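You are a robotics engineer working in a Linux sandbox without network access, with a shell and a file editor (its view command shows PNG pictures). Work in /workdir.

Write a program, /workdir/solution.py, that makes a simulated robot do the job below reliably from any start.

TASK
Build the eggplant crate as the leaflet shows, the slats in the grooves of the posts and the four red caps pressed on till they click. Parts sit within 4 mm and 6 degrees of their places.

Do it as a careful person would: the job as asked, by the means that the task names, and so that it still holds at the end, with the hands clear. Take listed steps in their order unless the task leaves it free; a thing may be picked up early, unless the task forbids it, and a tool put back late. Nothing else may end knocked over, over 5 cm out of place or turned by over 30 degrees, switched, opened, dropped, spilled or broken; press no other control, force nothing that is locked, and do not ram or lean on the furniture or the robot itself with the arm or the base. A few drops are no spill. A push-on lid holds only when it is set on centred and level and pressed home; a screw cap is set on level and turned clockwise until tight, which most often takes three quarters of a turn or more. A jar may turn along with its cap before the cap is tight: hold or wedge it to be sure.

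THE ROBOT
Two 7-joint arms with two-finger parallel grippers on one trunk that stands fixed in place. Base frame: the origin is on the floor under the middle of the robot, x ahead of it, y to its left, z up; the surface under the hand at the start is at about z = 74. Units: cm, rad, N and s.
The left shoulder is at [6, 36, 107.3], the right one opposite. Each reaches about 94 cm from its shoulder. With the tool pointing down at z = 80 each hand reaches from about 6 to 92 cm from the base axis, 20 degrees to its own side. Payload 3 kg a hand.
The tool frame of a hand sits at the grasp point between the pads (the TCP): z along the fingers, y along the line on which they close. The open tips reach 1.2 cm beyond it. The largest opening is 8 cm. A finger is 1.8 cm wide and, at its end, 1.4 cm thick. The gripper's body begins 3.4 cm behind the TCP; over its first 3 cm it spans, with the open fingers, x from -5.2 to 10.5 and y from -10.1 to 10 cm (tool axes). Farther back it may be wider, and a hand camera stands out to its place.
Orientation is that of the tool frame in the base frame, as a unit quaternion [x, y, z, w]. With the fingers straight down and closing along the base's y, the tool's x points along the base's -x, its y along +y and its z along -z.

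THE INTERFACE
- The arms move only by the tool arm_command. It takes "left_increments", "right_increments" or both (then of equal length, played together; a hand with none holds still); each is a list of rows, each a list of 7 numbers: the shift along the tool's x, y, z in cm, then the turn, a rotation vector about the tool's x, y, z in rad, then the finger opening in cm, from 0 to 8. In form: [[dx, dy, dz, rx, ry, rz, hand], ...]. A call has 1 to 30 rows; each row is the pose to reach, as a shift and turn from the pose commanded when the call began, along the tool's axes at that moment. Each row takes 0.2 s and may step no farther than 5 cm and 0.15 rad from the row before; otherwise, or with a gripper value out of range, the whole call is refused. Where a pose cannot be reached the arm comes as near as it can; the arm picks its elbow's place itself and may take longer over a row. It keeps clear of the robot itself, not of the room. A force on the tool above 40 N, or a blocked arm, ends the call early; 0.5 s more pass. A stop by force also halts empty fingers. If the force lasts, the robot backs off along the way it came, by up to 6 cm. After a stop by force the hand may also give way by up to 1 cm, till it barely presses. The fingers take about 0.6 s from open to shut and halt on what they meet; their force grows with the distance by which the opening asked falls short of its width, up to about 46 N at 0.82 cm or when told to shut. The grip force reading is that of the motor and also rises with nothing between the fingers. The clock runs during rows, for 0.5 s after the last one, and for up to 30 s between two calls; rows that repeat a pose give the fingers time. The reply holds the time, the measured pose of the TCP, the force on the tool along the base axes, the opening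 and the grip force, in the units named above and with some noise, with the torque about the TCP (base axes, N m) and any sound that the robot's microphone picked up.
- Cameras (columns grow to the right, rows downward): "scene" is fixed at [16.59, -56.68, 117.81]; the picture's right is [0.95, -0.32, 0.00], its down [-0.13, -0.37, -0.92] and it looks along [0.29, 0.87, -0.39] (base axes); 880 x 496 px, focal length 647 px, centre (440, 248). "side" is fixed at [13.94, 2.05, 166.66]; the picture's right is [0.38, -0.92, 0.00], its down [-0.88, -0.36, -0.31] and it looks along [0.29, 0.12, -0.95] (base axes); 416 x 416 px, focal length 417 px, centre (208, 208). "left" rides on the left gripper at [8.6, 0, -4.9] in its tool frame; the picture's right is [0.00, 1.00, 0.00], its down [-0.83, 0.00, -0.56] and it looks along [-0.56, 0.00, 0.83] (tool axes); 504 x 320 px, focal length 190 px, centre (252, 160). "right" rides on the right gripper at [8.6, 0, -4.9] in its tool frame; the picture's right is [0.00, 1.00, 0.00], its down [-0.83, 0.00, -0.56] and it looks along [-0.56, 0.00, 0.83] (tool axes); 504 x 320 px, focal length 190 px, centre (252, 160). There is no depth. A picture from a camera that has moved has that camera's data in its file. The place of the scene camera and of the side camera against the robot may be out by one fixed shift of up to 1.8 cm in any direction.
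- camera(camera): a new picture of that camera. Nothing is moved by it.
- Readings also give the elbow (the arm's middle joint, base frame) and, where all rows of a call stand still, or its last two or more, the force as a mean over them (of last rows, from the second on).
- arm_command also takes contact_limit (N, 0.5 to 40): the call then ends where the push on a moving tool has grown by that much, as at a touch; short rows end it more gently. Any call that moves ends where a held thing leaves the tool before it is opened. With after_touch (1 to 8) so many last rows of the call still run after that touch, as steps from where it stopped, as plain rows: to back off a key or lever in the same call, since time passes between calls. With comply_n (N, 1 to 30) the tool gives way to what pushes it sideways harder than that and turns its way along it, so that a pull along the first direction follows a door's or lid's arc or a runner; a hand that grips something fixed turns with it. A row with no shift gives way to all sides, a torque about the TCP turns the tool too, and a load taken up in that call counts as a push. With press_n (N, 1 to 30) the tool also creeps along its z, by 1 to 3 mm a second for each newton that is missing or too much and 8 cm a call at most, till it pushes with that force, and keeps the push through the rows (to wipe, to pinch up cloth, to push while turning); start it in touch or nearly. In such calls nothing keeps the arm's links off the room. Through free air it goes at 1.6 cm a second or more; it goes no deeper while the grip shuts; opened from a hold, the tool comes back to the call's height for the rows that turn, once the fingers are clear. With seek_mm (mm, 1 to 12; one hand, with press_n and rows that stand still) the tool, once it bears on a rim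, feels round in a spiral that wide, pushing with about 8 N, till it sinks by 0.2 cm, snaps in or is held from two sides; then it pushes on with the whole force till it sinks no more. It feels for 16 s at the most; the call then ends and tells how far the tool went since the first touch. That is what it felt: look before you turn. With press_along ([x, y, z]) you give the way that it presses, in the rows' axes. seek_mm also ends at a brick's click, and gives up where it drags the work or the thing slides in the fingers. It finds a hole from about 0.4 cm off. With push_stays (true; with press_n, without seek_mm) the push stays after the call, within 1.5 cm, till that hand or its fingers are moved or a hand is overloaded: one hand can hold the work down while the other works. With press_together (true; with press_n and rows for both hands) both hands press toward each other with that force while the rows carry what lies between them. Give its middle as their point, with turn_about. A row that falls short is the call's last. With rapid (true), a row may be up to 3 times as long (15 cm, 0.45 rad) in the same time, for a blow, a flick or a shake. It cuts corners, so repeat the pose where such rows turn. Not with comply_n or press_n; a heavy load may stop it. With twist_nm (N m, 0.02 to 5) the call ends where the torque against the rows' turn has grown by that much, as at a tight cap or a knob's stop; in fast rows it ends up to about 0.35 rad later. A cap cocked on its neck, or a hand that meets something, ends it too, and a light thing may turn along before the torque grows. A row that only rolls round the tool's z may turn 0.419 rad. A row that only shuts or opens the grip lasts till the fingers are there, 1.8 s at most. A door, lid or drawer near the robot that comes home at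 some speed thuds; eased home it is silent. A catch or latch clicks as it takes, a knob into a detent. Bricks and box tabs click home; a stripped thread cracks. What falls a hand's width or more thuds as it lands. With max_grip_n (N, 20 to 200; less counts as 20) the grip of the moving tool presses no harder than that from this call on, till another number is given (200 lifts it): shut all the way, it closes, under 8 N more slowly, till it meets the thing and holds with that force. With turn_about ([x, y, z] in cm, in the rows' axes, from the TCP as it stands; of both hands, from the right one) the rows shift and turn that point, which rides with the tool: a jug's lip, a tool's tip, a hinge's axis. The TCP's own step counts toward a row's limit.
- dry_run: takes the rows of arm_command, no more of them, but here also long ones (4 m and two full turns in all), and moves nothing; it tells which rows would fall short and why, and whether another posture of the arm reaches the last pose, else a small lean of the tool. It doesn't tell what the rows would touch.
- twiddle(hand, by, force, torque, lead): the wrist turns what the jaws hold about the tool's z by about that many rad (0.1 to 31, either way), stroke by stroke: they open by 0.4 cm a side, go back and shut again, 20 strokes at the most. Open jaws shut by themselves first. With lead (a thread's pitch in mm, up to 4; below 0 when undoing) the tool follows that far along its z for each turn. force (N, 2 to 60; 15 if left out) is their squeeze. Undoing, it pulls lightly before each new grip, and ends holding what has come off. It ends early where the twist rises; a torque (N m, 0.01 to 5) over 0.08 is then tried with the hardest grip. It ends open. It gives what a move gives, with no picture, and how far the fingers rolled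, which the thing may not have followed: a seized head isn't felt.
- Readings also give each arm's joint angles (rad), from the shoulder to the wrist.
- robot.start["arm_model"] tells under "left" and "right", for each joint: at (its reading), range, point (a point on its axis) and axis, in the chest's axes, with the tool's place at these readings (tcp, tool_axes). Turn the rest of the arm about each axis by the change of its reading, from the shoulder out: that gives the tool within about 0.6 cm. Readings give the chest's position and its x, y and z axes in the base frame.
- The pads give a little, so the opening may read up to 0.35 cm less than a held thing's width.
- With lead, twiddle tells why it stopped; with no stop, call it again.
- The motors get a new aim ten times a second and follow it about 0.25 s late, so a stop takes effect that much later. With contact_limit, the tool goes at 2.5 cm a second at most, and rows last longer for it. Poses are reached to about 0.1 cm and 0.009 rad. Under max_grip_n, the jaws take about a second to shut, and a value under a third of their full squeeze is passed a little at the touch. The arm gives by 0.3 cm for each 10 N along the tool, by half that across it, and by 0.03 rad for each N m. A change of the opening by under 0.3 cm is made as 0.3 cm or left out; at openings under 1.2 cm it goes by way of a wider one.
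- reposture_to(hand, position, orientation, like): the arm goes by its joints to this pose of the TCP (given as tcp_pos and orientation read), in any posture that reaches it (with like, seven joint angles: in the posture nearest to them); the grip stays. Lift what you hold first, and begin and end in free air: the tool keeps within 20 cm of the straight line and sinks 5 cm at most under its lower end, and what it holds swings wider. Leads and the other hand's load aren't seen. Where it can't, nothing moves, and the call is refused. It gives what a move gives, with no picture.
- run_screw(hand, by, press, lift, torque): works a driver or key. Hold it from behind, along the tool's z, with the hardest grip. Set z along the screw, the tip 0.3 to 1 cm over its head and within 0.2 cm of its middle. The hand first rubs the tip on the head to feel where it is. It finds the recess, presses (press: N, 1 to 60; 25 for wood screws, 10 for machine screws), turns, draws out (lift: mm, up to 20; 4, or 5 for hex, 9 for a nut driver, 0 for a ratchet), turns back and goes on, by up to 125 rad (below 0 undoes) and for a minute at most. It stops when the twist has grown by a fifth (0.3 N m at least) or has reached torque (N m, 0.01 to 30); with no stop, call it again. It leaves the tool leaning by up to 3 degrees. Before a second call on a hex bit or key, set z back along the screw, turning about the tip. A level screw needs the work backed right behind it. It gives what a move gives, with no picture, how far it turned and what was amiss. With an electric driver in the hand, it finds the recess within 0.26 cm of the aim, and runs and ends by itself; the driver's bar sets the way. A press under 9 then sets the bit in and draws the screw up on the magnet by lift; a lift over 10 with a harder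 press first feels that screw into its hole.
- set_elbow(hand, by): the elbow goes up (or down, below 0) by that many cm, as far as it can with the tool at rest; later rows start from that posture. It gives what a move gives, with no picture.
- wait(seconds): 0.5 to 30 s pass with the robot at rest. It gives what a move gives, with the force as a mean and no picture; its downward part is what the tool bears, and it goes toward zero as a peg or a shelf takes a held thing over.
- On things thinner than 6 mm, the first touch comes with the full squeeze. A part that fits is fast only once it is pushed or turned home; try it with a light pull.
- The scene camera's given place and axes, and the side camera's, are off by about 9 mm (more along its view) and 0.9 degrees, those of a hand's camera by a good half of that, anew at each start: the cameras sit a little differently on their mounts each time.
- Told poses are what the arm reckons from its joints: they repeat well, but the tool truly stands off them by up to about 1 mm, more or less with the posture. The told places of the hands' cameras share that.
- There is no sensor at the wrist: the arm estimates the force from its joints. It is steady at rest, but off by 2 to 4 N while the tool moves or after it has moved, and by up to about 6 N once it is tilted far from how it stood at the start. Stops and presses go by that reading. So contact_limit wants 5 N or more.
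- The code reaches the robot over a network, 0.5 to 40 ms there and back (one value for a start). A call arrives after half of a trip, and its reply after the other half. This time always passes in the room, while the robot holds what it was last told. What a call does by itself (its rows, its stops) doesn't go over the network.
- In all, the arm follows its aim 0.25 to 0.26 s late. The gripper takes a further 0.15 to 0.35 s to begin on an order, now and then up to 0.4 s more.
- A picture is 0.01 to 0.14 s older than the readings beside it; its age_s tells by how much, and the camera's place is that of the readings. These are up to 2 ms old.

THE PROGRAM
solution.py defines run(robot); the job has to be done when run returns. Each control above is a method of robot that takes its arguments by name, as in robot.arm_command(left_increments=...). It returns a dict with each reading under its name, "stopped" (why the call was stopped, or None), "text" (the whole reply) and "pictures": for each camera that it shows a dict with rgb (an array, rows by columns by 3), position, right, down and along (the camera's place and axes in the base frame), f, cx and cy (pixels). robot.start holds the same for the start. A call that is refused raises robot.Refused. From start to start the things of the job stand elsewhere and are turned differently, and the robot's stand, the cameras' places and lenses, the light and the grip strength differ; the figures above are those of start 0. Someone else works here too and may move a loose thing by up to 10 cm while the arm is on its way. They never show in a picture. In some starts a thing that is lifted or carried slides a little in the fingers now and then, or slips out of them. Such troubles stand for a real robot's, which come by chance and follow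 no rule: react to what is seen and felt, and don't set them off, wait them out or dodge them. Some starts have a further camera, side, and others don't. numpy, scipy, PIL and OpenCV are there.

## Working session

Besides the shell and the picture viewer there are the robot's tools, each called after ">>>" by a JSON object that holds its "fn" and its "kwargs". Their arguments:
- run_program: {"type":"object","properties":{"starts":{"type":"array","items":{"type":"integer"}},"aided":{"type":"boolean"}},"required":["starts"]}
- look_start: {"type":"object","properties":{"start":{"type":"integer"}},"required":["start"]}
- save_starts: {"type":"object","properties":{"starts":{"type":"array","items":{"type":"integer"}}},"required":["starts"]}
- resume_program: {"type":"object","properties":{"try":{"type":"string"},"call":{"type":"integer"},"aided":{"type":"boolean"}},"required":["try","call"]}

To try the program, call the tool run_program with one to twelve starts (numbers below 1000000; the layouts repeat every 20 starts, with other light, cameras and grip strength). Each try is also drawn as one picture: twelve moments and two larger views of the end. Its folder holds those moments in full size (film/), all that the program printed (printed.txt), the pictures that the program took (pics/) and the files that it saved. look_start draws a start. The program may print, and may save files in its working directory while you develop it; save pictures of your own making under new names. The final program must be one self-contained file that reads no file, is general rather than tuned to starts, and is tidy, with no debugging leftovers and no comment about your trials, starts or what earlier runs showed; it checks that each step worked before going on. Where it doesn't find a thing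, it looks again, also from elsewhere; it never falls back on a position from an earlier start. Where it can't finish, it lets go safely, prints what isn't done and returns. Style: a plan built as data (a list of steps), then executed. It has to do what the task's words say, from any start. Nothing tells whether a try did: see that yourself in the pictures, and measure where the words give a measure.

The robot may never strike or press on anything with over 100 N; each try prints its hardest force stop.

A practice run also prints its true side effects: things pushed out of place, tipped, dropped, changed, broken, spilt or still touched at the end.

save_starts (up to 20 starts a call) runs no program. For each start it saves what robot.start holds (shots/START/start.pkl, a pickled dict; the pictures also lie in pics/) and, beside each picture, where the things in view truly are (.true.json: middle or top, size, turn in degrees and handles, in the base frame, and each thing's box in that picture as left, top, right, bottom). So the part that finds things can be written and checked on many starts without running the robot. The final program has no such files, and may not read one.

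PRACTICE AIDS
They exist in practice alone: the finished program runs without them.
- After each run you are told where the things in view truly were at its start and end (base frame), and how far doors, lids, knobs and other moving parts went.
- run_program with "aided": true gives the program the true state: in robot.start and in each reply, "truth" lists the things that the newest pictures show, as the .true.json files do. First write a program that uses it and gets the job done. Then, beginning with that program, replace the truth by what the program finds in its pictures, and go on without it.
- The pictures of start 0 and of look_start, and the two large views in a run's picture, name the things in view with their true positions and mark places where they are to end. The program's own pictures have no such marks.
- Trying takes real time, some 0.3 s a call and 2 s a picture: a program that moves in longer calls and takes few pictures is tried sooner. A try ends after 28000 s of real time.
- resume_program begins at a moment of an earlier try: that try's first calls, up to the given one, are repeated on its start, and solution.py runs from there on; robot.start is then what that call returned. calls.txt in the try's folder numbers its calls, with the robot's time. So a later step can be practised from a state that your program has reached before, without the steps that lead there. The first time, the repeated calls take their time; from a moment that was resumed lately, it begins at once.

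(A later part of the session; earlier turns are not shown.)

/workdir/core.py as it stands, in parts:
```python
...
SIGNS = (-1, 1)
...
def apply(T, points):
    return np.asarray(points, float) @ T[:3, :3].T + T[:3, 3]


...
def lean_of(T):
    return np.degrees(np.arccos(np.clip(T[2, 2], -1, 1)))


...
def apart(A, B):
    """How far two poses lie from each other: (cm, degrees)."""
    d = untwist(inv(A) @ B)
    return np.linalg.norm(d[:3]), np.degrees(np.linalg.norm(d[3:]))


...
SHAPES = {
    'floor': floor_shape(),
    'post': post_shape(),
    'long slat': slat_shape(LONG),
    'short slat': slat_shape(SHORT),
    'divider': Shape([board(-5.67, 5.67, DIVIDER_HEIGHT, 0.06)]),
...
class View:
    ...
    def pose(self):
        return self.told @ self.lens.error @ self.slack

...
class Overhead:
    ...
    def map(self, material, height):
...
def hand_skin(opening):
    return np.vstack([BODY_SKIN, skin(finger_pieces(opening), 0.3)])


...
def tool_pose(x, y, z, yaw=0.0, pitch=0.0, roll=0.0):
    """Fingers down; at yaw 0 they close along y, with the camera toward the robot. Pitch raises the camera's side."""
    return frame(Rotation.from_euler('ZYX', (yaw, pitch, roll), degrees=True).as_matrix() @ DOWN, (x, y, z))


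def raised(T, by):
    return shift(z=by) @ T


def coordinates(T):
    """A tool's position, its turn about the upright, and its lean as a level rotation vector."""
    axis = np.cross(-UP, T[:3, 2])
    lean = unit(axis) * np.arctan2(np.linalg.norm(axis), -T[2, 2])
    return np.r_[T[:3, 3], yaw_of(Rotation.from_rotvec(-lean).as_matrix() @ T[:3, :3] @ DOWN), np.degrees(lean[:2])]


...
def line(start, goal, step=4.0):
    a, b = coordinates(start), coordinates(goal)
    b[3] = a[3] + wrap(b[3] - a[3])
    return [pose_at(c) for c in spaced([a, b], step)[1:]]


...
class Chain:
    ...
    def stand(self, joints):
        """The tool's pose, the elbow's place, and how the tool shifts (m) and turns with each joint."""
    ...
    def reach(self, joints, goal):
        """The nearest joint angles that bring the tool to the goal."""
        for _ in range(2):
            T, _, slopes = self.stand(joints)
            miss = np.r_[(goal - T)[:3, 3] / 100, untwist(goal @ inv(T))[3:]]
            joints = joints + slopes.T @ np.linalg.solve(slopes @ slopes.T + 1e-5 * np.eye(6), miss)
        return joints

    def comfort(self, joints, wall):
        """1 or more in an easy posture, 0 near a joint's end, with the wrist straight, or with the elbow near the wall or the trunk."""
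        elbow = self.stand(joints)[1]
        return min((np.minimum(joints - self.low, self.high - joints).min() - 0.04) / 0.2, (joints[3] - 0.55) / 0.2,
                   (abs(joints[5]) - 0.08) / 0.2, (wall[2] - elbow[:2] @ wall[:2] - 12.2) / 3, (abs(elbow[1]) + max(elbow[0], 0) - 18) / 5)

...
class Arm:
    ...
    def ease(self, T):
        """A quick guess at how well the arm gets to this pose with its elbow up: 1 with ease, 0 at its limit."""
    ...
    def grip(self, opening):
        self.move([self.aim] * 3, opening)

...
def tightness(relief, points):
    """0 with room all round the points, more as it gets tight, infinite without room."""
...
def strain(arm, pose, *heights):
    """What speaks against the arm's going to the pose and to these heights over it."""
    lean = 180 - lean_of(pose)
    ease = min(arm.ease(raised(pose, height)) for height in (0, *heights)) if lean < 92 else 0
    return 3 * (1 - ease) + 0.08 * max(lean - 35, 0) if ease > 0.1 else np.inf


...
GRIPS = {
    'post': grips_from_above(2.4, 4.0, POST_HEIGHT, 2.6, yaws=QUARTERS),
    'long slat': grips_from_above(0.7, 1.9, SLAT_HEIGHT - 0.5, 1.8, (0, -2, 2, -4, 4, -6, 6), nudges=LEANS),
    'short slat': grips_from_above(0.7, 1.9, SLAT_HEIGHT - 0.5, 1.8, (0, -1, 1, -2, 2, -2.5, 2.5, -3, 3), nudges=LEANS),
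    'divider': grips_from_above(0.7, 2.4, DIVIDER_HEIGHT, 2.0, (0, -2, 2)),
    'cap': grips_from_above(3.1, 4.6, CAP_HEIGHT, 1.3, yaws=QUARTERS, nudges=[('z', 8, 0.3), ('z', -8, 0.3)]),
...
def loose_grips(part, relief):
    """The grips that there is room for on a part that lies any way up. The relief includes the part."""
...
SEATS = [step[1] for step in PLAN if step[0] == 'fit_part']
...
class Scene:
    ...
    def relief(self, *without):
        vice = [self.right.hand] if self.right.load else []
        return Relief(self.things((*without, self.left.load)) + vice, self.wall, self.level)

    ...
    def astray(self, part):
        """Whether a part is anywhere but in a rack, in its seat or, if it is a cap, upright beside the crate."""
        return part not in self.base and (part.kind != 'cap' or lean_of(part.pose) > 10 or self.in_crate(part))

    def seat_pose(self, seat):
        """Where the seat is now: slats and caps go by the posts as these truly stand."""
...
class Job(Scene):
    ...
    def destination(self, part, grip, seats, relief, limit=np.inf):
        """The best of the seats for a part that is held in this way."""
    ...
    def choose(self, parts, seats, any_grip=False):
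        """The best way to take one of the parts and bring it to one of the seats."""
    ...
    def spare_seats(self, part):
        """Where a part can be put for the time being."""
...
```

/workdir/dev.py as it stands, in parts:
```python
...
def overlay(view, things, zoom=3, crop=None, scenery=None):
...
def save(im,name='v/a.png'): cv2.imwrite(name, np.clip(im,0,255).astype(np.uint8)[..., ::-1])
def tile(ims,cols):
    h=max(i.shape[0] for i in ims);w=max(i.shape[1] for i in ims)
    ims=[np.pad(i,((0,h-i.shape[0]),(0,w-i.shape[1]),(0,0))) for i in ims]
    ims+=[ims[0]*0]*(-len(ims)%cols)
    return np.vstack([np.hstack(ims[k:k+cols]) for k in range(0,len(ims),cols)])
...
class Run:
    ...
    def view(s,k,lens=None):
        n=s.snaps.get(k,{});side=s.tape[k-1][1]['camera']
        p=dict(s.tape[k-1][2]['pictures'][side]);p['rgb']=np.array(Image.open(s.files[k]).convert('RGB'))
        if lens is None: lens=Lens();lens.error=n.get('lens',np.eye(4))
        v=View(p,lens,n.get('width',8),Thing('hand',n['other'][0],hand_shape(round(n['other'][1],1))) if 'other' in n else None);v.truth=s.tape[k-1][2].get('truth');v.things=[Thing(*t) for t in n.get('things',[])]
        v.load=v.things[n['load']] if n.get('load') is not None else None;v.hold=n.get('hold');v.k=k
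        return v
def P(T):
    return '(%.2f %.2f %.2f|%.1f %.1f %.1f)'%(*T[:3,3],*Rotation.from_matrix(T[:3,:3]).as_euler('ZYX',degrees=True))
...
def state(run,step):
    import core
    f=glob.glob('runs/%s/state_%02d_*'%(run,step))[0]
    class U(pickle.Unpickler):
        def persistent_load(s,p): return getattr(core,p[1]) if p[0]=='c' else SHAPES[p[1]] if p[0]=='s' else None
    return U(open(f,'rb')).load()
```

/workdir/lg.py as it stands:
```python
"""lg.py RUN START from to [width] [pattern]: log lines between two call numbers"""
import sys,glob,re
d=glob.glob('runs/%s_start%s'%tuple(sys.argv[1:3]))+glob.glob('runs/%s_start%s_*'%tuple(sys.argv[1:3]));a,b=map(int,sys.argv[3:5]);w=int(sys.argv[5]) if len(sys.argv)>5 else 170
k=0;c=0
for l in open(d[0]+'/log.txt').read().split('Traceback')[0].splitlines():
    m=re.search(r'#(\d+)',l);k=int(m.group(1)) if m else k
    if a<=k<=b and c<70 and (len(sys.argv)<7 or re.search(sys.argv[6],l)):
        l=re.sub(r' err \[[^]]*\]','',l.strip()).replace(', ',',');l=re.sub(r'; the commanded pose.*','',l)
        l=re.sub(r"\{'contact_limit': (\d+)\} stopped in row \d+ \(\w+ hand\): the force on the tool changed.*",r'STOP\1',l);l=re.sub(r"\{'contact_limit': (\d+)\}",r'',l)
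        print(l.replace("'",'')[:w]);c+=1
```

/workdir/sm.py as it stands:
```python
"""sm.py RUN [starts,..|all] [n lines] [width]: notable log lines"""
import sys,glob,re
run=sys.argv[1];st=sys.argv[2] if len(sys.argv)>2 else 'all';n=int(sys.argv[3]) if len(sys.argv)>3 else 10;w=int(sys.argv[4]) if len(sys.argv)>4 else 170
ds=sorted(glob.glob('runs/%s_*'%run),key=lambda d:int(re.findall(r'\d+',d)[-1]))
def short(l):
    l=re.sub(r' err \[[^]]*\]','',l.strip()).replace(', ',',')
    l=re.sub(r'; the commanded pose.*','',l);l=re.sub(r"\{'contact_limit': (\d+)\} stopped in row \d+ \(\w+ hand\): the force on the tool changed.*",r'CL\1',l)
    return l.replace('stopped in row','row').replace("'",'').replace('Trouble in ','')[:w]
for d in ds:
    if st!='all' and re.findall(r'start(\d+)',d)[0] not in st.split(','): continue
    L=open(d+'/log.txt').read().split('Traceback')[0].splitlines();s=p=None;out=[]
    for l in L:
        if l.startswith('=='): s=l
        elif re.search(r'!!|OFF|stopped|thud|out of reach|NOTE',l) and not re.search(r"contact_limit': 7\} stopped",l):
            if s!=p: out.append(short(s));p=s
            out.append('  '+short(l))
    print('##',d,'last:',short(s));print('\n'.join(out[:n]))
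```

>>> {"fn": "run_program", "kwargs": {"starts": [0,7,14], "aided": true}}

```text
start 0: the program ran to its end; ended at 851 s after 455 calls; force stops 0; side effects: none; picture: runs/017_start0/film.png
truly, at the start (base frame, cm): crate floor middle [54.3, 16.8, 75.6], turned -86.0 degrees; corner post middle [36.4, 22.7, 80.1], turned -92.0 degrees; corner post middle [36.2, 17.3, 80.1], turned -2.0 degrees; corner post middle [36.1, 11.9, 80.1], turned -92.0 degrees; corner post middle [35.9, 6.5, 80.1], turned 178.0 degrees; long slat middle [45.6, 43.6, 77.0], turned -13.0 degrees; short slat middle [39.7, -1.2, 77.0], turned -5.0 degrees; long slat middle [44.8, 40.3, 77.0], turned -13.0 degrees; short slat middle [39.4, -4.6, 77.0], turned -5.0 degrees; long slat middle [44.0, 36.9, 77.0], turned -13.0 degrees; short slat middle [39.1, -7.9, 77.0], turned -5.0 degrees; long slat middle [43.2, 33.6, 77.0], turned -13.0 degrees; short slat middle [38.8, -11.3, 77.0], turned -5.0 degrees; divider middle [38.5, -14.7, 78.9], turned -5.0 degrees; corner cap middle [29.8, 19.1, 75.2], turned -141.0 degrees; corner cap middle [29.7, 34.9, 74.8], turned -82.0 degrees
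truly, at the end (base frame, cm): crate floor middle [54.3, 16.9, 75.6], turned -87.0 degrees; corner post middle [47.5, 25.9, 80.0], turned -87.0 degrees; corner post middle [48.7, 7.0, 80.0], turned 4.0 degrees; corner post middle [59.9, 26.8, 80.0], turned -176.0 degrees; corner post middle [61.1, 7.8, 80.0], turned 93.0 degrees; long slat middle [48.1, 16.5, 82.4], turned -86.0 degrees; short slat middle [54.9, 7.4, 78.0], turned 4.0 degrees; long slat middle [60.5, 17.3, 82.4], turned -86.0 degrees; short slat middle [53.8, 26.4, 78.0], turned 4.0 degrees; long slat middle [48.1, 16.5, 78.0], turned -86.0 degrees; short slat middle [54.9, 7.4, 82.4], turned 4.0 degrees; long slat middle [60.5, 17.3, 78.0], turned -87.0 degrees; short slat middle [53.8, 26.4, 82.4], turned 4.0 degrees; divider middle [54.3, 16.9, 79.9], turned 4.0 degrees; corner cap middle [48.7, 7.0, 85.6], turned -177.0 degrees; corner cap middle [59.9, 26.8, 85.6], turned -86.0 degrees
Mishap: the divider is not where it was
time 888

start 7: the program ran to its end; ended at 642 s after 336 calls; force stops 0; side effects: none; picture: runs/017_start7/film.png
truly, at the start (base frame, cm): crate floor middle [52.2, 19.3, 75.6], turned 178.0 degrees; corner post middle [36.5, 23.8, 80.1], turned -90.0 degrees; corner post middle [36.5, 18.4, 80.1], turned 0.0 degrees; corner post middle [36.5, 13.0, 80.1], turned -90.0 degrees; corner post middle [36.5, 7.6, 80.1], turned -180.0 degrees; long slat middle [43.8, 42.2, 77.0], turned -1.0 degrees; short slat middle [51.4, -2.0, 77.0], turned -2.0 degrees; long slat middle [43.7, 38.8, 77.0], turned -1.0 degrees; short slat middle [51.3, -5.4, 77.0], turned -2.0 degrees; long slat middle [43.7, 35.4, 77.0], turned -1.0 degrees; short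 slat middle [51.2, -8.8, 77.0], turned -2.0 degrees; long slat middle [43.6, 32.0, 77.0], turned -1.0 degrees; short slat middle [51.1, -12.2, 77.0], turned -2.0 degrees; divider middle [51.0, -15.6, 78.9], turned -2.0 degrees; corner cap middle [32.4, 48.1, 74.8], turned -174.0 degrees; corner cap middle [30.6, 34.7, 74.8], turned -12.0 degrees
truly, at the end (base frame, cm): crate floor middle [52.2, 19.3, 75.6], turned 178.0 degrees; corner post middle [42.8, 25.8, 80.0], turned -92.0 degrees; corner post middle [61.8, 25.1, 80.0], turned 178.0 degrees; corner post middle [42.5, 13.3, 80.0], turned -2.0 degrees; corner post middle [61.5, 12.7, 80.0], turned 88.0 degrees; long slat middle [52.0, 13.0, 78.0], turned -2.0 degrees; short slat middle [42.6, 19.6, 78.0], turned -91.0 degrees; long slat middle [52.3, 25.5, 78.0], turned -2.0 degrees; short slat middle [61.6, 19.0, 78.0], turned -92.0 degrees; long slat middle [52.4, 25.5, 82.4], turned -2.0 degrees; short slat middle [42.6, 19.5, 82.4], turned -91.0 degrees; long slat middle [52.0, 13.0, 82.4], turned -2.0 degrees; short slat middle [61.7, 18.9, 82.4], turned -92.0 degrees; divider middle [52.2, 19.3, 79.9], turned 88.0 degrees; corner cap middle [32.4, 48.1, 74.8], turned -174.0 degrees; corner cap middle [30.6, 34.7, 74.8], turned -12.0 degrees
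FAILED TypeError("can't multiply sequence by non-int of type 'numpy.bool'")
time 653

start 14: the program ran to its end; ended at 1098 s after 573 calls; force stops 0; side effects: none; picture: runs/017_start14/film.png
truly, at the start (base frame, cm): crate floor middle [63.6, 16.4, 75.6], turned -87.0 degrees; corner post middle [50.8, 23.4, 80.1], turned -91.0 degrees; corner post middle [50.8, 18.0, 80.1], turned -1.0 degrees; corner post middle [50.7, 12.6, 80.1], turned -91.0 degrees; corner post middle [50.6, 7.2, 80.1], turned 179.0 degrees; long slat middle [58.3, 41.3, 77.0], turned 1.0 degrees; short slat middle [60.8, -4.3, 77.0], turned 19.0 degrees; long slat middle [58.4, 37.9, 77.0], turned 1.0 degrees; short slat middle [61.9, -7.5, 77.0], turned 19.0 degrees; long slat middle [58.4, 34.5, 77.0], turned 1.0 degrees; short slat middle [63.0, -10.7, 77.0], turned 19.0 degrees; long slat middle [58.5, 31.1, 77.0], turned 1.0 degrees; short slat middle [64.1, -13.9, 77.0], turned 19.0 degrees; divider middle [65.2, -17.2, 78.9], turned 19.0 degrees; corner cap middle [43.9, 32.6, 74.8], turned 151.0 degrees; corner cap middle [41.8, 24.3, 75.1], turned -118.0 degrees
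truly, at the end (base frame, cm): crate floor middle [63.6, 16.3, 75.6], turned -88.0 degrees; corner post middle [57.8, 6.5, 80.0], turned 2.0 degrees; corner post middle [57.0, 25.5, 80.0], turned -88.0 degrees; corner post middle [69.4, 26.0, 80.0], turned -177.0 degrees; corner post middle [70.3, 7.1, 80.0], turned 92.0 degrees; long slat middle [57.4, 15.9, 78.0], turned -87.0 degrees; short slat middle [63.3, 25.8, 78.0], turned -177.0 degrees; long slat middle [69.9, 16.5, 78.0], turned -88.0 degrees; short slat middle [64.2, 6.8, 78.0], turned 2.0 degrees; long slat middle [69.9, 16.5, 82.4], turned -88.0 degrees; short slat middle [63.2, 25.8, 82.4], turned -178.0 degrees; long slat middle [57.5, 15.9, 82.4], turned -88.0 degrees; short slat middle [64.2, 6.8, 82.4], turned -178.0 degrees; divider middle [63.7, 16.3, 79.9], turned -178.0 degrees; corner cap middle [69.4, 26.0, 85.6], turned -177.0 degrees; corner cap middle [57.8, 6.5, 85.6], turned -88.0 degrees
Mishap: the post is not where it was
Mishap: the cap slipped out of the fingers
Mishap: the cap slipped out of the fingers
FAILED TypeError("can't multiply sequence by non-int of type 'numpy.bool'")
time 1156
```

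```bash
cd /workdir && python sm.py 017 all 30 200; grep -A25 Traceback runs/017_start7/log.txt | tail -12
```

```text
## runs/017_start0 last: == clear_hands #453 t 885
== fit_part (divider,) #305 t 589
  !! fit_part the divider is not where it was
== take_stock #309 t 594
  NOTE stock: missing [] astray [(divider,[34.3,-14.2,78.8],2)]
== fit_part (divider,) #347 t 643
  NOTE   choose 0.9 (divider,) w0.7   divider (34.10 -14.13 74.73|175.8 -2.2 -0.1) at [34,-14,82,176,1,10] put [54,17,83,-177,0,8] open 2.0 0.6s
## runs/017_start7 last: == fit_part (cap,-1,1) #336 t 650

## runs/017_start14 last: == fit_part (cap,1,1) #573 t 1053
== survey #0 t 0
  truth #34 OFF corner post [50.8,23.4,80.1] d[-0.0,0.9,0.0] tilt 0; OFF corner post [50.8,18.0,80.1] d[0.1,0.8,0.1] tilt 0; OFF corner post [50.7,12.6,80.1] d[0.0,0.8,0.0] tilt 0; OFF corner post [50.6
== fit_part (post,-1,-1) #42 t 82
  !! fit_part the post is not where it was
== take_stock #45 t 86
  NOTE stock: missing [] astray [(divider,[65.2,-17.3,78.9],0)]
== fit_part (post,-1,-1) #127 t 185
  NOTE   choose 3.8 rack w0.7   divider (65.20 -17.29 74.77|-161.1 -0.1 0.4) at [61,-19,82,-161,6,-19] put [61,-19,82,-161,6,-19] open 2.0 1.7s
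== fit_part (cap,-1,1) #445 t 855
  !! fit_part the cap slipped out of the fingers
== take_stock #454 t 869
  NOTE stock: missing [] astray []
== fit_part (cap,1,1) #526 t 995
  !! fit_part the cap slipped out of the fingers
== take_stock #535 t 1006
  NOTE stock: missing [] astray [(cap,[50.3,-6.2,74.9],178)]
  File "solution.py", line 1885, in run
    getattr(job, name)(*arguments)
    ~~~~~~~~~~~~~~~~~~^^^^^^^^^^^^
  File "solution.py", line 1957, in g
    r=f(self,*a,**k)
  File "solution.py", line 1845, in fit_part
    choice = self.choose(parts[:1], [seat] + self.spare_seats(parts[0]), any_grip=True)
  File "solution.py", line 1947, in choose
    g=r[2];say('   NOTE'*any_grip+'   choose %.1f'%r[0],r.seat.name,'w%.1f'%g.width,'rough'*(not g.firm),'shallow'*g.shallow,r[1].kind,P(r[1].pose),'at',np.round(coordinates(r[1].pose@g.approach),0).astype(int).tolist(),'put',np.round(coordinates(self.seat_pose(r.seat)@r.twirl@g.tool),0).astype(int).tolist(),'open',g.opening,'%.1fs'%(time.time()-t));return r
                                                                                                         ~~~~~~~~~^~~~~~~~~~
TypeError: can't multiply sequence by non-int of type 'numpy.bool'
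```

```bash
cd /workdir && sed -i "s/'rough'\*(not g.firm),'shallow'\*g.shallow/'rough'*int(not g.firm),'shallow'*int(g.shallow)/" hooks.py && python lg.py 017 14 0 48 150 'best|truth|!!' | head -40; python lg.py 017 0 300 312 170 | head -30; python lg.py 017 7 320 340 170 'choose|==|!!'
```

```text
best long rack (58.32 36.11 74.00|0.9 -0.0 0.0) d [-0.43 1.11 -0.00|0.0 -0.0 0.9] 0.88
best short rack (63.01 -10.83 74.01|18.8 0.0 0.0) d [-0.34 1.34 0.01|0.0 0.0 0.8] 0.83
best post rack (50.80 14.46 74.00|-0.7 0.0 0.0) d [-0.45 0.21 0.00|0.0 0.0 -0.7] 0.43
best long slat (58.21 41.18 74.80|0.9 0.0 0.0) d [-0.04 -0.03 -0.00|-0.0 0.0 -0.0] 0.93
best long slat (58.29 37.80 74.80|1.0 -0.0 0.1) d [-0.01 -0.01 0.00|0.0 -0.0 0.1] 0.91
best long slat (58.34 34.43 74.80|1.0 0.1 0.6) d [-0.01 0.03 0.01|0.5 0.1 0.0] 0.90
best long slat (58.41 31.06 74.80|0.9 0.0 0.7) d [0.00 0.05 0.01|0.7 0.0 -0.0] 0.89
best short slat (60.84 -4.38 74.82|18.9 -0.0 -0.5) d [0.02 0.01 0.01|-0.5 -0.0 0.0] 0.87
best short slat (61.92 -7.56 74.81|18.8 0.1 0.4) d [0.02 0.05 0.00|0.3 0.1 -0.0] 0.83
best short slat (63.00 -10.78 74.81|18.8 0.0 0.3) d [-0.00 0.05 0.00|0.3 0.0 0.0] 0.82
best short slat (64.09 -14.04 74.81|18.9 0.0 -0.1) d [-0.01 0.02 0.00|-0.1 0.0 0.1] 0.81
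best divider (65.23 -17.30 74.80|18.9 -0.1 -0.3) d [0.01 -0.04 -0.00|-0.3 -0.1 0.1] 0.70
best post (50.82 22.53 75.96|0.2 0.1 0.1) d [-0.08 -0.02 0.00|0.1 0.1 0.9] 0.50
best post (50.69 17.18 75.95|-91.7 -0.1 -0.4) d [-0.14 0.02 -0.00|-0.4 0.2 -91.0] 0.49
best post (50.67 11.77 75.95|-91.2 0.0 -0.2) d [-0.10 0.01 -0.00|-0.1 0.2 -90.5] 0.50
best post (50.62 6.42 75.95|-90.9 -0.1 -0.1) d [-0.08 0.06 -0.00|-0.2 0.0 -90.2] 0.42
best cap (41.82 24.29 74.30|62.5 -4.8 -6.6) d [-0.00 0.01 0.20|-3.3 -7.9 62.2] 0.79
best cap (41.69 24.33 74.00|64.1 0.0 0.0) d [-0.03 0.14 0.00|0.0 0.0 1.5] 0.60
best cap (43.13 -6.75 74.09|-5.2 0.6 0.7) d [-0.01 0.03 -0.01|0.7 0.6 -5.2] 0.94
best cap (43.13 -6.86 74.00|-5.5 -0.0 0.0) d [0.01 -0.10 0.00|0.0 -0.0 -0.4] 0.94
best cap (43.87 32.48 74.04|61.7 -0.0 -0.2) d [0.03 0.09 -0.06|-0.1 -0.1 61.7] 0.87
best cap (43.86 32.50 74.01|61.6 0.0 -0.0) d [0.00 0.02 0.01|-0.0 0.0 -0.0] 0.87
best cap (49.29 -3.86 74.03|14.4 -1.1 0.2) d [0.03 -0.06 -0.07|0.3 -1.1 14.4] 0.87
best cap (49.26 -3.88 74.00|14.3 -0.0 0.0) d [-0.04 -0.02 0.00|0.0 -0.0 -0.1] 0.86
truth #34 OFF corner post [50.8,23.4,80.1] d[-0.0,0.9,0.0] tilt 0; OFF corner post [50.8,18.0,80.1] d[0.1,0.8,0.1] tilt 0; OFF corner post [50.7,12.6,
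best post (50.58 6.56 75.96|178.0 0.1 -0.1) d [0.01 0.01 0.00|0.0 0.4 -91.1] 0.46
!! Trouble in fit_part the post is not where it was
#300 l (56.22 26.61 89.20|3.2 14.7 -0.2) w 0.7 F [1.65,-0.27,1.88] ey 33
#301 l (56.19 26.63 83.71|3.3 14.5 0.3) w 0.7 F [2.45,-0.27,-0.09] ey 33 
#302 l (56.19 26.63 83.71|3.3 14.5 0.3) w 1.9 F [2.36,-0.19,0.07] ey 33
#303 l (56.16 26.66 89.64|3.3 14.5 0.3) w 1.9 F [0.14,-1.65,-1.88] ey 34
fit #305 floor 12 v2 (54.23 17.00 73.97|93.5 -0.0 -0.1) d [0.01 -0.00 0.01|-0.0 -0.0 -0.0] sup 0.83 5344
best short slat (53.67 26.60 80.17|3.6 -0.1 0.3) d [0.02 0.06 -0.01|0.3 0.0 0.2] 0.85
best short slat (53.66 26.56 80.18|3.6 -0.1 -0.0) d [0.00 0.03 0.00|-0.0 0.0 0.2] 0.84
== fit_part (divider,) #305 t 589
choose 0.0 (divider,) w0.7   divider (33.88 -14.11 74.81|-4.6 -0.1 0.0) at [34,-14,82,-5,0,5] put [54,17,83,3,0,5] open 2.4 0.0s
#306 r (41.92 -41.93 105.99|50.0 -10.2 0.3) w 8.0 F [-2.24,0.73,-0.37] ey -66
#308 l (33.89 -14.09 87.31|-4.6 4.8 0.0) w 2.41 F [1.52,1.35,-0.79] ey 21
fit #309 short rack 2 v1 (39.08 -7.74 73.95|-5.0 0.0 -0.0) d [0.04 0.03 0.00|-0.0 -0.0 -0.1] sup 0.78 1195
best divider (34.01 -14.07 74.81|-4.6 -0.1 0.1) d [0.10 0.00 0.00|0.1 0.0 0.2] 0.53
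!! Trouble in fit_part the divider is not where it was
== recover #309 t 594
== take_stock #309 t 594
#310 l (33.86 -14.10 93.31|-4.6 4.8 0.0) w 2.41 F [0.66,0.62,-2.47] ey 23
#312 l (30.90 -14.03 93.42|-0.1 10.2 0.2) w 8.0 F [1.9,1.38,0.13] ey 24
== fit_part (cap,-1,1) #336 t 650
choose: none []
```

View /workdir/runs/017_start7/film.png

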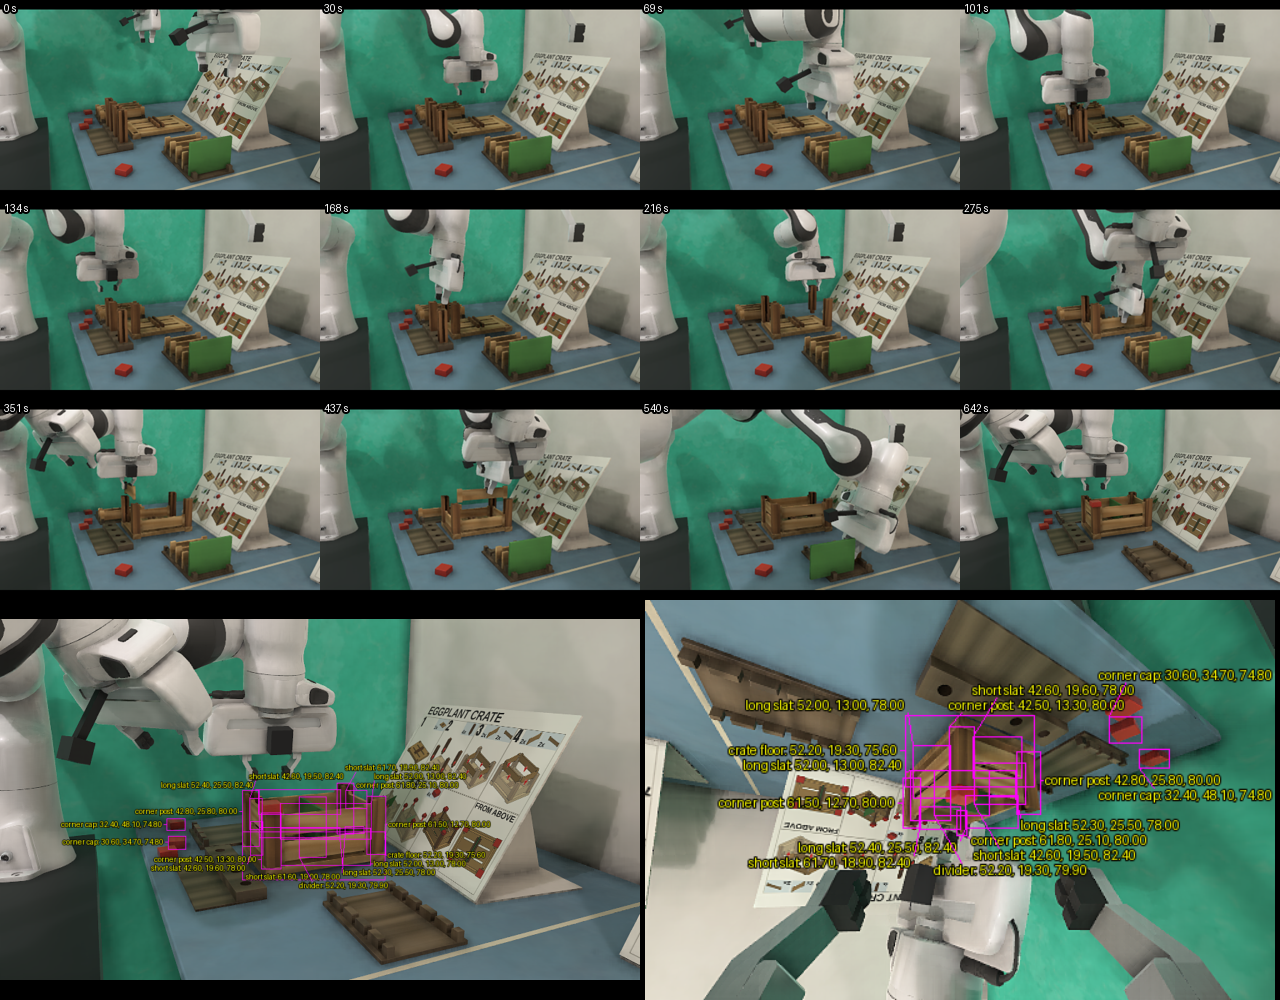

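```bash
cd /workdir && ls runs/017_start7/*.pkl | tail -4; cat > t32.py <<'E'
from dev import *
j=state('017_start7',17)
seat=[s for s in SEATS if s.name==('cap',-1,1)][0]
print(P(j.seat_pose(seat)))
caps=[p for p in j.parts if p.kind=='cap']
for c in caps:
    print(P(c.pose),c in j.base,j.astray(c))
    if c in j.base: continue
    rel=j.relief(c)
    n=0
    for g in GRIPS['cap']:
        take=c.pose@g.approach
        t=tightness(rel,apply(take,hand_skin(g.opening)));s=strain(j.left,take,7,14)
        if t+s<np.inf:
            n+=1
            if n<4: print('  ',coordinates(take).round(0),t,s,j.destination(c,g,[seat],rel).cost)
    print(n)
E
python t32.py 2>&1 | tail -30
```

```text
runs/017_start7/state_14_call314.pkl
runs/017_start7/state_15_call314.pkl
runs/017_start7/state_16_call336.pkl
runs/017_start7/tape.pkl
Traceback (most recent call last):
  File "/workdir/t32.py", line 2, in <module>
    j=state('017_start7',17)
  File "/workdir/dev.py", line 66, in state
    f=glob.glob('runs/%s/state_%02d_*'%(run,step))[0]
      ~~~~~~~~~~~~~~~~~~~~~~~~~~~~~~~~~~~~~~~~~~~~^^^
IndexError: list index out of range
```

```bash
cd /workdir && cat > t33.py <<'E'
from dev import *
r=Run('017_start0');v=r.view(309)
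a=overlay(v,[t for t in v.things if t.kind in('divider','short rack')],2,scenery=v.things)
r=Run('017_start14');print(r.calls[:14])
ims=[a]
for k in (r.calls[0],r.calls[10],34):
    w=r.view(k,r.view(34).lens);ims.append(overlay(w,[t for t in r.view(34).things if t.kind in('post','post rack')],2,scenery=r.view(34).things))
save(tile([cv2.resize(i,None,fx=0.75,fy=0.75,interpolation=cv2.INTER_AREA) for i in ims],2))
E
python t33.py 2>&1 | tail
```

```text
[3, 5, 8, 11, 14, 17, 20, 23, 26, 29, 34, 37, 40, 45]
```

View /workdir/v/a.png

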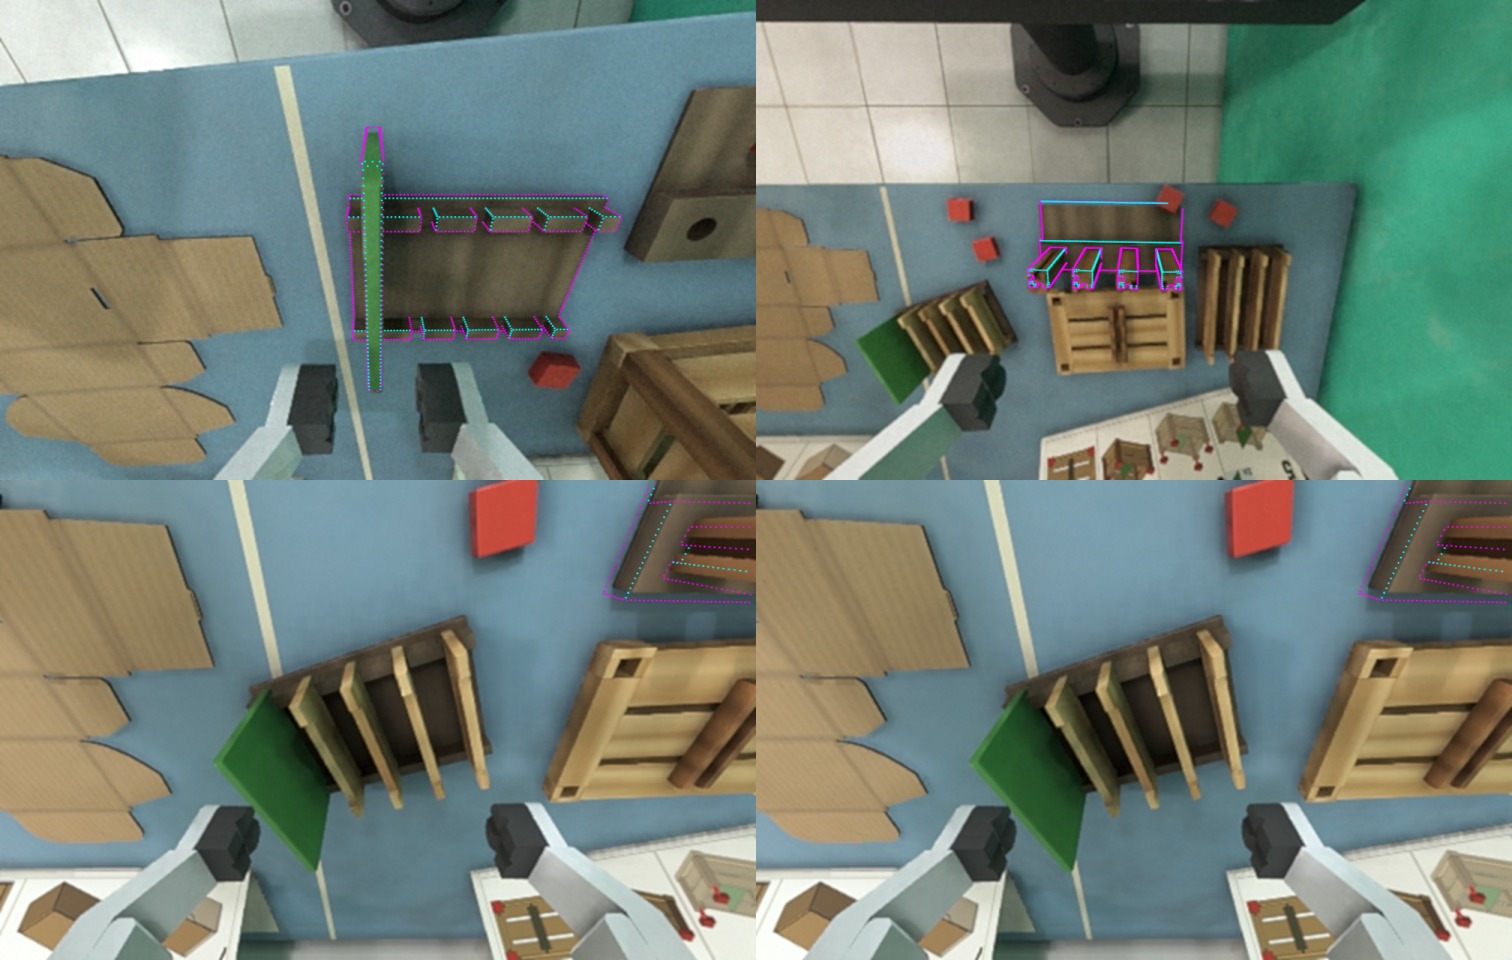

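```bash
cd /workdir && sed -i "s/'017_start7',17/'017_start7',16/" t32.py && python t32.py 2>&1 | tail -30; ls runs/017_start14/stock*; cat t31.py
```

```text
(42.79 25.73 84.73|-91.5 -0.2 0.2)
(28.17 29.38 74.00|2.2 -0.0 0.0) False False
0
(30.63 34.64 74.00|78.1 -0.0 -0.0) False False
0
(32.44 48.04 74.00|6.1 -0.0 0.0) False False
0
(42.48 13.27 84.74|-2.1 -0.0 -0.0) True False
runs/017_start14/stock_call127.pkl
runs/017_start14/stock_call477.pkl
runs/017_start14/stock_call573.pkl
from dev import *
import sys
rng=np.random.default_rng(int(sys.argv[2]));kind=sys.argv[1]
for n in range(int(sys.argv[3])):
    run=rng.choice(['015_start16','015_start14'])
    step={'post':rng.integers(1,5),'long slat':rng.choice([5,6,9,10]),'short slat':rng.choice([7,8,11,12]),'cap':15}[kind]
    if kind=='cap': run='015_start16'
    j=state(run,step);j.level=TABLE;j.misses=[];seat=PLAN[step][1]
    for p in j.parts:
        if p.kind=='cap': p.shape=SHAPES['cap']
    part=[p for p in j.parts if p.kind==kind and p not in j.seated.values()][0];j.base.pop(part,None)
    a,b=part.middle,j.seat_pose(seat)[:3,3];rel=j.relief(part)
    for _ in range(5000):
        c=a+(b-a)*rng.random()+rng.normal(0,4,3)
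        S=[s for s in table_seats(kind,c[:2]) if lean_of(s.pose)>45];s=S[rng.integers(len(S))]
        part.pose=shift(*c[:2])@turn('z',rng.uniform(0,30))@shift(*-c[:2])@s.pose@s.turns[rng.integers(4)]
        if rel.rise(apply(part.pose,part.shape.points),0)<0.05: break
    t=time.time();g=loose_grips(part,j.relief());t1=time.time();seats=[seat]+j.spare_seats(part);t2=time.time();r=j.choose([part],seats,True)
    print(run[-2:],step,part.middle.round(0).tolist(),round(lean_of(part.pose)),len(g),'%.1f %.1f %.1f'%(t1-t,t2-t1,time.time()-t2),*(('%.1f'%r.cost,r.seat.name,r.seat.cost,'w%.1f'%r.grip.width,np.round(coordinates(part.pose@r.grip.approach)[2:]).tolist(),np.round(coordinates(j.seat_pose(r.seat)@r.twirl@r.grip.tool)).tolist()) if r.part else ['NONE']))
```

```bash
cd /workdir && cat > t32.py <<'E'
from dev import *
j=state('017_start7',16)
caps=[p for p in j.parts if p.kind=='cap']
for c in caps[:3]:
    rel=j.relief(c)
    print(P(c.pose))
    for g in GRIPS['cap']:
        if abs(apart(g.tool,g.approach)[1])>1: continue
        take=c.pose@g.approach
        t=tightness(rel,apply(take,hand_skin(g.opening)))
        co=coordinates(take).round(0)
        if round(180-lean_of(take)) in (0,15,30): print('  ',co[3:],t,[round(j.left.ease(raised(take,h)),2) for h in (0,7,14)])
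    break
print(j.level,j.wall)
print(j.left.chain.points[0],j.left.chain.low,j.left.chain.high)
E
python t32.py 2>&1 | tail -30
```

```text
(28.17 29.38 74.00|2.2 -0.0 0.0)
   [ 2.  0. -0.] inf [np.float64(-0.95), np.float64(-1.76), np.float64(-1.84)]
   [92.  0. -0.] 0 [np.float64(-0.95), np.float64(-1.76), np.float64(-1.84)]
   [-178.    0.   -0.] inf [np.float64(-0.95), np.float64(-1.76), np.float64(-1.84)]
   [-88.   0.  -0.] 0 [np.float64(-0.95), np.float64(-1.76), np.float64(-1.84)]
   [ 2. -1. 15.] inf [np.float64(0.06), np.float64(-0.5), np.float64(-0.42)]
   [ 92. -15.  -1.] 0 [np.float64(0.28), np.float64(-1.48), np.float64(-2.1)]
   [-178.    1.  -15.] inf [np.float64(0.05), np.float64(-1.65), np.float64(-3.09)]
   [-88.  15.   1.] 0 [np.float64(0.04), np.float64(-1.02), np.float64(-1.19)]
   [  2.   1. -15.] inf [np.float64(0.05), np.float64(-1.65), np.float64(-3.09)]
   [92. 15.  1.] 0 [np.float64(0.04), np.float64(-1.02), np.float64(-1.19)]
   [-178.   -1.   15.] inf [np.float64(0.06), np.float64(-0.5), np.float64(-0.42)]
   [-88. -15.  -1.] 0 [np.float64(0.28), np.float64(-1.48), np.float64(-2.1)]
   [ 2. -1. 30.] inf [1.0, np.float64(0.91), np.float64(0.98)]
   [ 92. -30.  -1.] 0 [np.float64(0.34), np.float64(-1.04), np.float64(-1.87)]
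   [-178.    1.  -30.] inf [np.float64(0.17), np.float64(-0.7), np.float64(-3.33)]
   [-88.  30.   1.] 0 [np.float64(0.8), np.float64(-0.09), np.float64(-0.29)]
   [  2.   1. -30.] inf [np.float64(0.17), np.float64(-0.7), np.float64(-3.33)]
   [92. 30.  1.] 0 [np.float64(0.42), np.float64(-0.17), np.float64(-0.61)]
   [-178.   -1.   30.] inf [np.float64(0.67), np.float64(0.83), np.float64(0.92)]
   [-88. -30.  -1.] 0 [np.float64(0.34), np.float64(-1.04), np.float64(-1.87)]
74.0 [-9.99950004e-03  9.99950004e-01  5.25701252e+01]
[  5.9656  35.9924 107.3   ] [-2.86234 -1.72788 -2.86234  0.10472 -2.86234 -0.57596 -3.64774] [2.86234 1.72788 2.86234 3.03687 2.86234 3.12414 2.07694]
```

```bash
cd /workdir && cat > t32.py <<'E'
from dev import *
j=state('017_start7',16)
ch=j.left.chain
j0=np.array([0,0,0,2.297,0,0.86,0])
for (x,y,yaw,pitch) in [(28.2,29.4,92,0),(28.2,29.4,2,0),(30.6,34.6,78,0),(32.4,48,-84,0),(32.4,48,96,0),(27,36,0,0),(27,36,0,15)]:
  for z in (75.5,82,89):
    goal=tool_pose(x,y,z,yaw,pitch);q=j0
    for T in line(ch.stand(j0)[0],goal,2): q=ch.reach(q,T)
    res=[]
    for sign in SIGNS:
        p=q;before=sign*np.linalg.svd(ch.stand(p)[2])[2][-1]
        for k in range(14):
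            way=np.linalg.svd(ch.stand(p)[2])[2][-1];way*=np.sign(way@before);before=way
            p=ch.reach(p+0.3*way,goal);res.append((round(ch.comfort(p,j.wall),2),sign*(k+1),ch.stand(p)[1].round(0).tolist(),p.round(2).tolist()))
    print(x,y,z,yaw,'ease %.2f'%j.left.ease(goal),'direct %.2f'%ch.comfort(q,j.wall),max(res))
E
python t32.py 2>&1 | sed 's/np.float64//' | tail -30
```

```text
28.2 29.4 75.5 92 ease -0.96 direct -0.66 ((0.12), -8, [28.0, 40.0, 131.0], [-0.5, 0.58, 0.98, 2.97, 1.23, -0.51, 0.82])
28.2 29.4 82 92 ease -1.72 direct -1.08 ((-0.47), -8, [-5.0, 16.0, 131.0], [-0.68, -0.74, 1.57, 3.09, 1.51, 0.74, 1.0])
28.2 29.4 89 92 ease -1.85 direct -1.18 ((-0.7), -6, [-16.0, 16.0, 120.0], [-0.47, -1.23, 1.27, 3.14, 1.27, 1.23, 1.14])
28.2 29.4 75.5 2 ease -0.96 direct -0.67 ((0.01), 6, [22.0, 23.0, 132.0], [0.99, 0.51, -0.91, 3.0, -1.16, -0.43, 1.3])
28.2 29.4 82 2 ease -1.72 direct -1.14 ((-0.47), -9, [-5.0, 16.0, 131.0], [-0.68, -0.73, 1.56, 3.09, 1.5, 0.73, -0.57])
28.2 29.4 89 2 ease -1.85 direct -1.22 ((-0.71), 7, [-16.0, 16.0, 121.0], [-0.46, -1.21, 1.26, 3.14, 1.26, 1.21, -0.43])
30.6 34.6 75.5 78 ease -0.66 direct -0.49 ((0.14), -6, [25.0, 39.0, 134.0], [-0.48, 0.42, 0.77, 2.97, 1.14, -0.32, 0.49])
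30.6 34.6 82 78 ease -1.37 direct -0.91 ((-0.29), -8, [4.0, 18.0, 135.0], [-0.98, -0.54, 1.52, 3.05, 1.38, 0.55, 0.55])
30.6 34.6 89 78 ease -1.49 direct -0.99 ((-0.62), -5, [-8.0, 18.0, 131.0], [-0.6, -0.87, 1.04, 3.12, 1.03, 0.88, 0.78])
32.4 48 75.5 -84 ease -0.26 direct -0.76 ((0.98), -11, [24.0, 25.0, 132.0], [0.81, 0.51, -0.84, 2.8, 1.62, 0.37, -3.05])
32.4 48 82 -84 ease -0.31 direct -0.27 ((0.42), 14, [16.0, 10.0, 124.0], [-1.64, -0.99, 1.69, 2.91, 1.53, 0.98, -2.83])
32.4 48 89 -84 ease -0.41 direct -0.29 ((0.17), -10, [10.0, 11.0, 128.0], [-1.41, -0.95, 1.29, 2.96, 1.18, 1.01, -2.67])
32.4 48 75.5 96 ease -0.26 direct -0.72 ((0.99), -10, [24.0, 26.0, 132.0], [0.77, 0.5, -0.81, 2.8, 1.61, 0.35, 0.09])
32.4 48 82 96 ease -0.31 direct -0.28 ((0.42), -13, [16.0, 9.0, 122.0], [-1.63, -1.05, 1.69, 2.91, 1.56, 1.04, 0.31])
32.4 48 89 96 ease -0.41 direct -0.33 ((0.16), -8, [10.0, 11.0, 128.0], [-1.4, -0.92, 1.28, 2.96, 1.16, 0.98, 0.48])
27 36 75.5 0 ease -1.37 direct -0.93 ((-0.25), 7, [26.0, 24.0, 130.0], [0.84, 0.63, -1.0, 3.05, -1.12, -0.58, 0.99])
27 36 82 0 ease -2.23 direct -1.48 ((-0.82), -9, [0.0, 18.0, 134.0], [-0.82, -0.6, 1.44, 3.16, 1.47, 0.6, -0.85])
27 36 89 0 ease -2.38 direct -1.58 ((-1.11), -7, [-14.0, 14.0, 121.0], [-0.59, -1.23, 1.18, 3.22, 1.2, 1.2, -0.67])
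27 36 75.5 0 ease -0.43 direct -0.35 ((0.33), -10, [11.0, 11.0, 128.0], [1.68, 0.77, -1.12, 2.93, 1.47, 0.83, -0.93])
27 36 82 0 ease -0.96 direct -0.68 ((-0.25), -8, [4.0, 16.0, 133.0], [-1.05, -0.64, 1.48, 3.05, 1.08, 0.84, -0.69])
27 36 89 0 ease -0.92 direct -0.65 ((-0.43), -5, [-5.0, 19.0, 133.0], [-0.67, -0.8, 0.94, 3.08, 0.72, 1.06, -0.51])
```

```bash
cd /workdir && cat >> dev.py <<'E'
def stock(run,call):
    import core
    f='runs/%s/stock_call%d.pkl'%(run,call)
    class U(pickle.Unpickler):
        def persistent_load(s,p): return getattr(core,p[1]) if p[0]=='c' else SHAPES[p[1]] if p[0]=='s' else None
    return U(open(f,'rb')).load()
def show(j,r):
    if not r.part: return 'NONE'
    return ' '.join(map(str,('%.1f'%r.cost,r.seat.name,r.seat.cost,'w%.1f'%r.grip.width,'firm' if r.grip.firm else 'rough',np.round(coordinates(r.part.pose@r.grip.approach)).astype(int).tolist(),np.round(coordinates(j.seat_pose(r.seat)@r.twirl@r.grip.tool)).astype(int).tolist())))
E
cat > t32.py <<'E'
from dev import *
j=state('017_start7',16);seat=SEATS[-3]
for c in [p for p in j.parts if p.kind=='cap'][:3]:
    t=time.time();print(show(j,j.choose([c],[seat]+j.spare_seats(c),True)),'%.1f'%(time.time()-t))
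j=stock('017_start14',573);c=[p for p in j.parts if j.astray(p)][0];print(P(c.pose))
G=loose_grips(c,j.relief());print(len(G))
for g in G[:200]:
    co=coordinates(c.pose@g.approach)
    if g.firm and abs(co[3]-coordinates(c.pose@G[0].approach)[3])<3 and np.hypot(*co[4:])>25: print('%.1f'%g.cost,co.round(1),g.shallow,g.opening)
S=j.spare_seats(c)
for cost in (0,10,20):
    t=time.time();print(show(j,j.choose([c],[s for s in S if s.cost==cost],True)),'%.1f'%(time.time()-t))
E
python t32.py 2>&1 | tail -30
```

```text
3.8 ('cap', -1, 1) 0.0 w3.1 firm [28, 29, 76, -80, 39, 7] [43, 26, 86, -91, 40, -1] 1.7
5.8 table 0 w3.1 rough [31, 35, 76, -167, -5, 19] [35, -12, 76, -155, -8, 18] 1.0
9.2 table 0 w3.1 rough [32, 48, 76, -76, 39, 10] [35, -12, 76, -82, 40, 6] 0.8
(50.24 -6.21 75.65|-77.8 -1.2 -178.4)
1150
1.0 [ 50.3  -6.2  75.8  12.5   5.5 -29.5] False 4.4
1.0 [ 50.3  -6.2  75.7  12.2   6.4 -29.3] False 4.4
NONE 4.4
16.8 table 10 w3.1 firm [50, -6, 76, -86, 50, 4] [35, 1, 76, -90, -39, 0] 76.4
20.6 table 20 w3.1 firm [50, -6, 76, -78, 10, 0] [35, -12, 76, -90, 11, 0] 4.8
```

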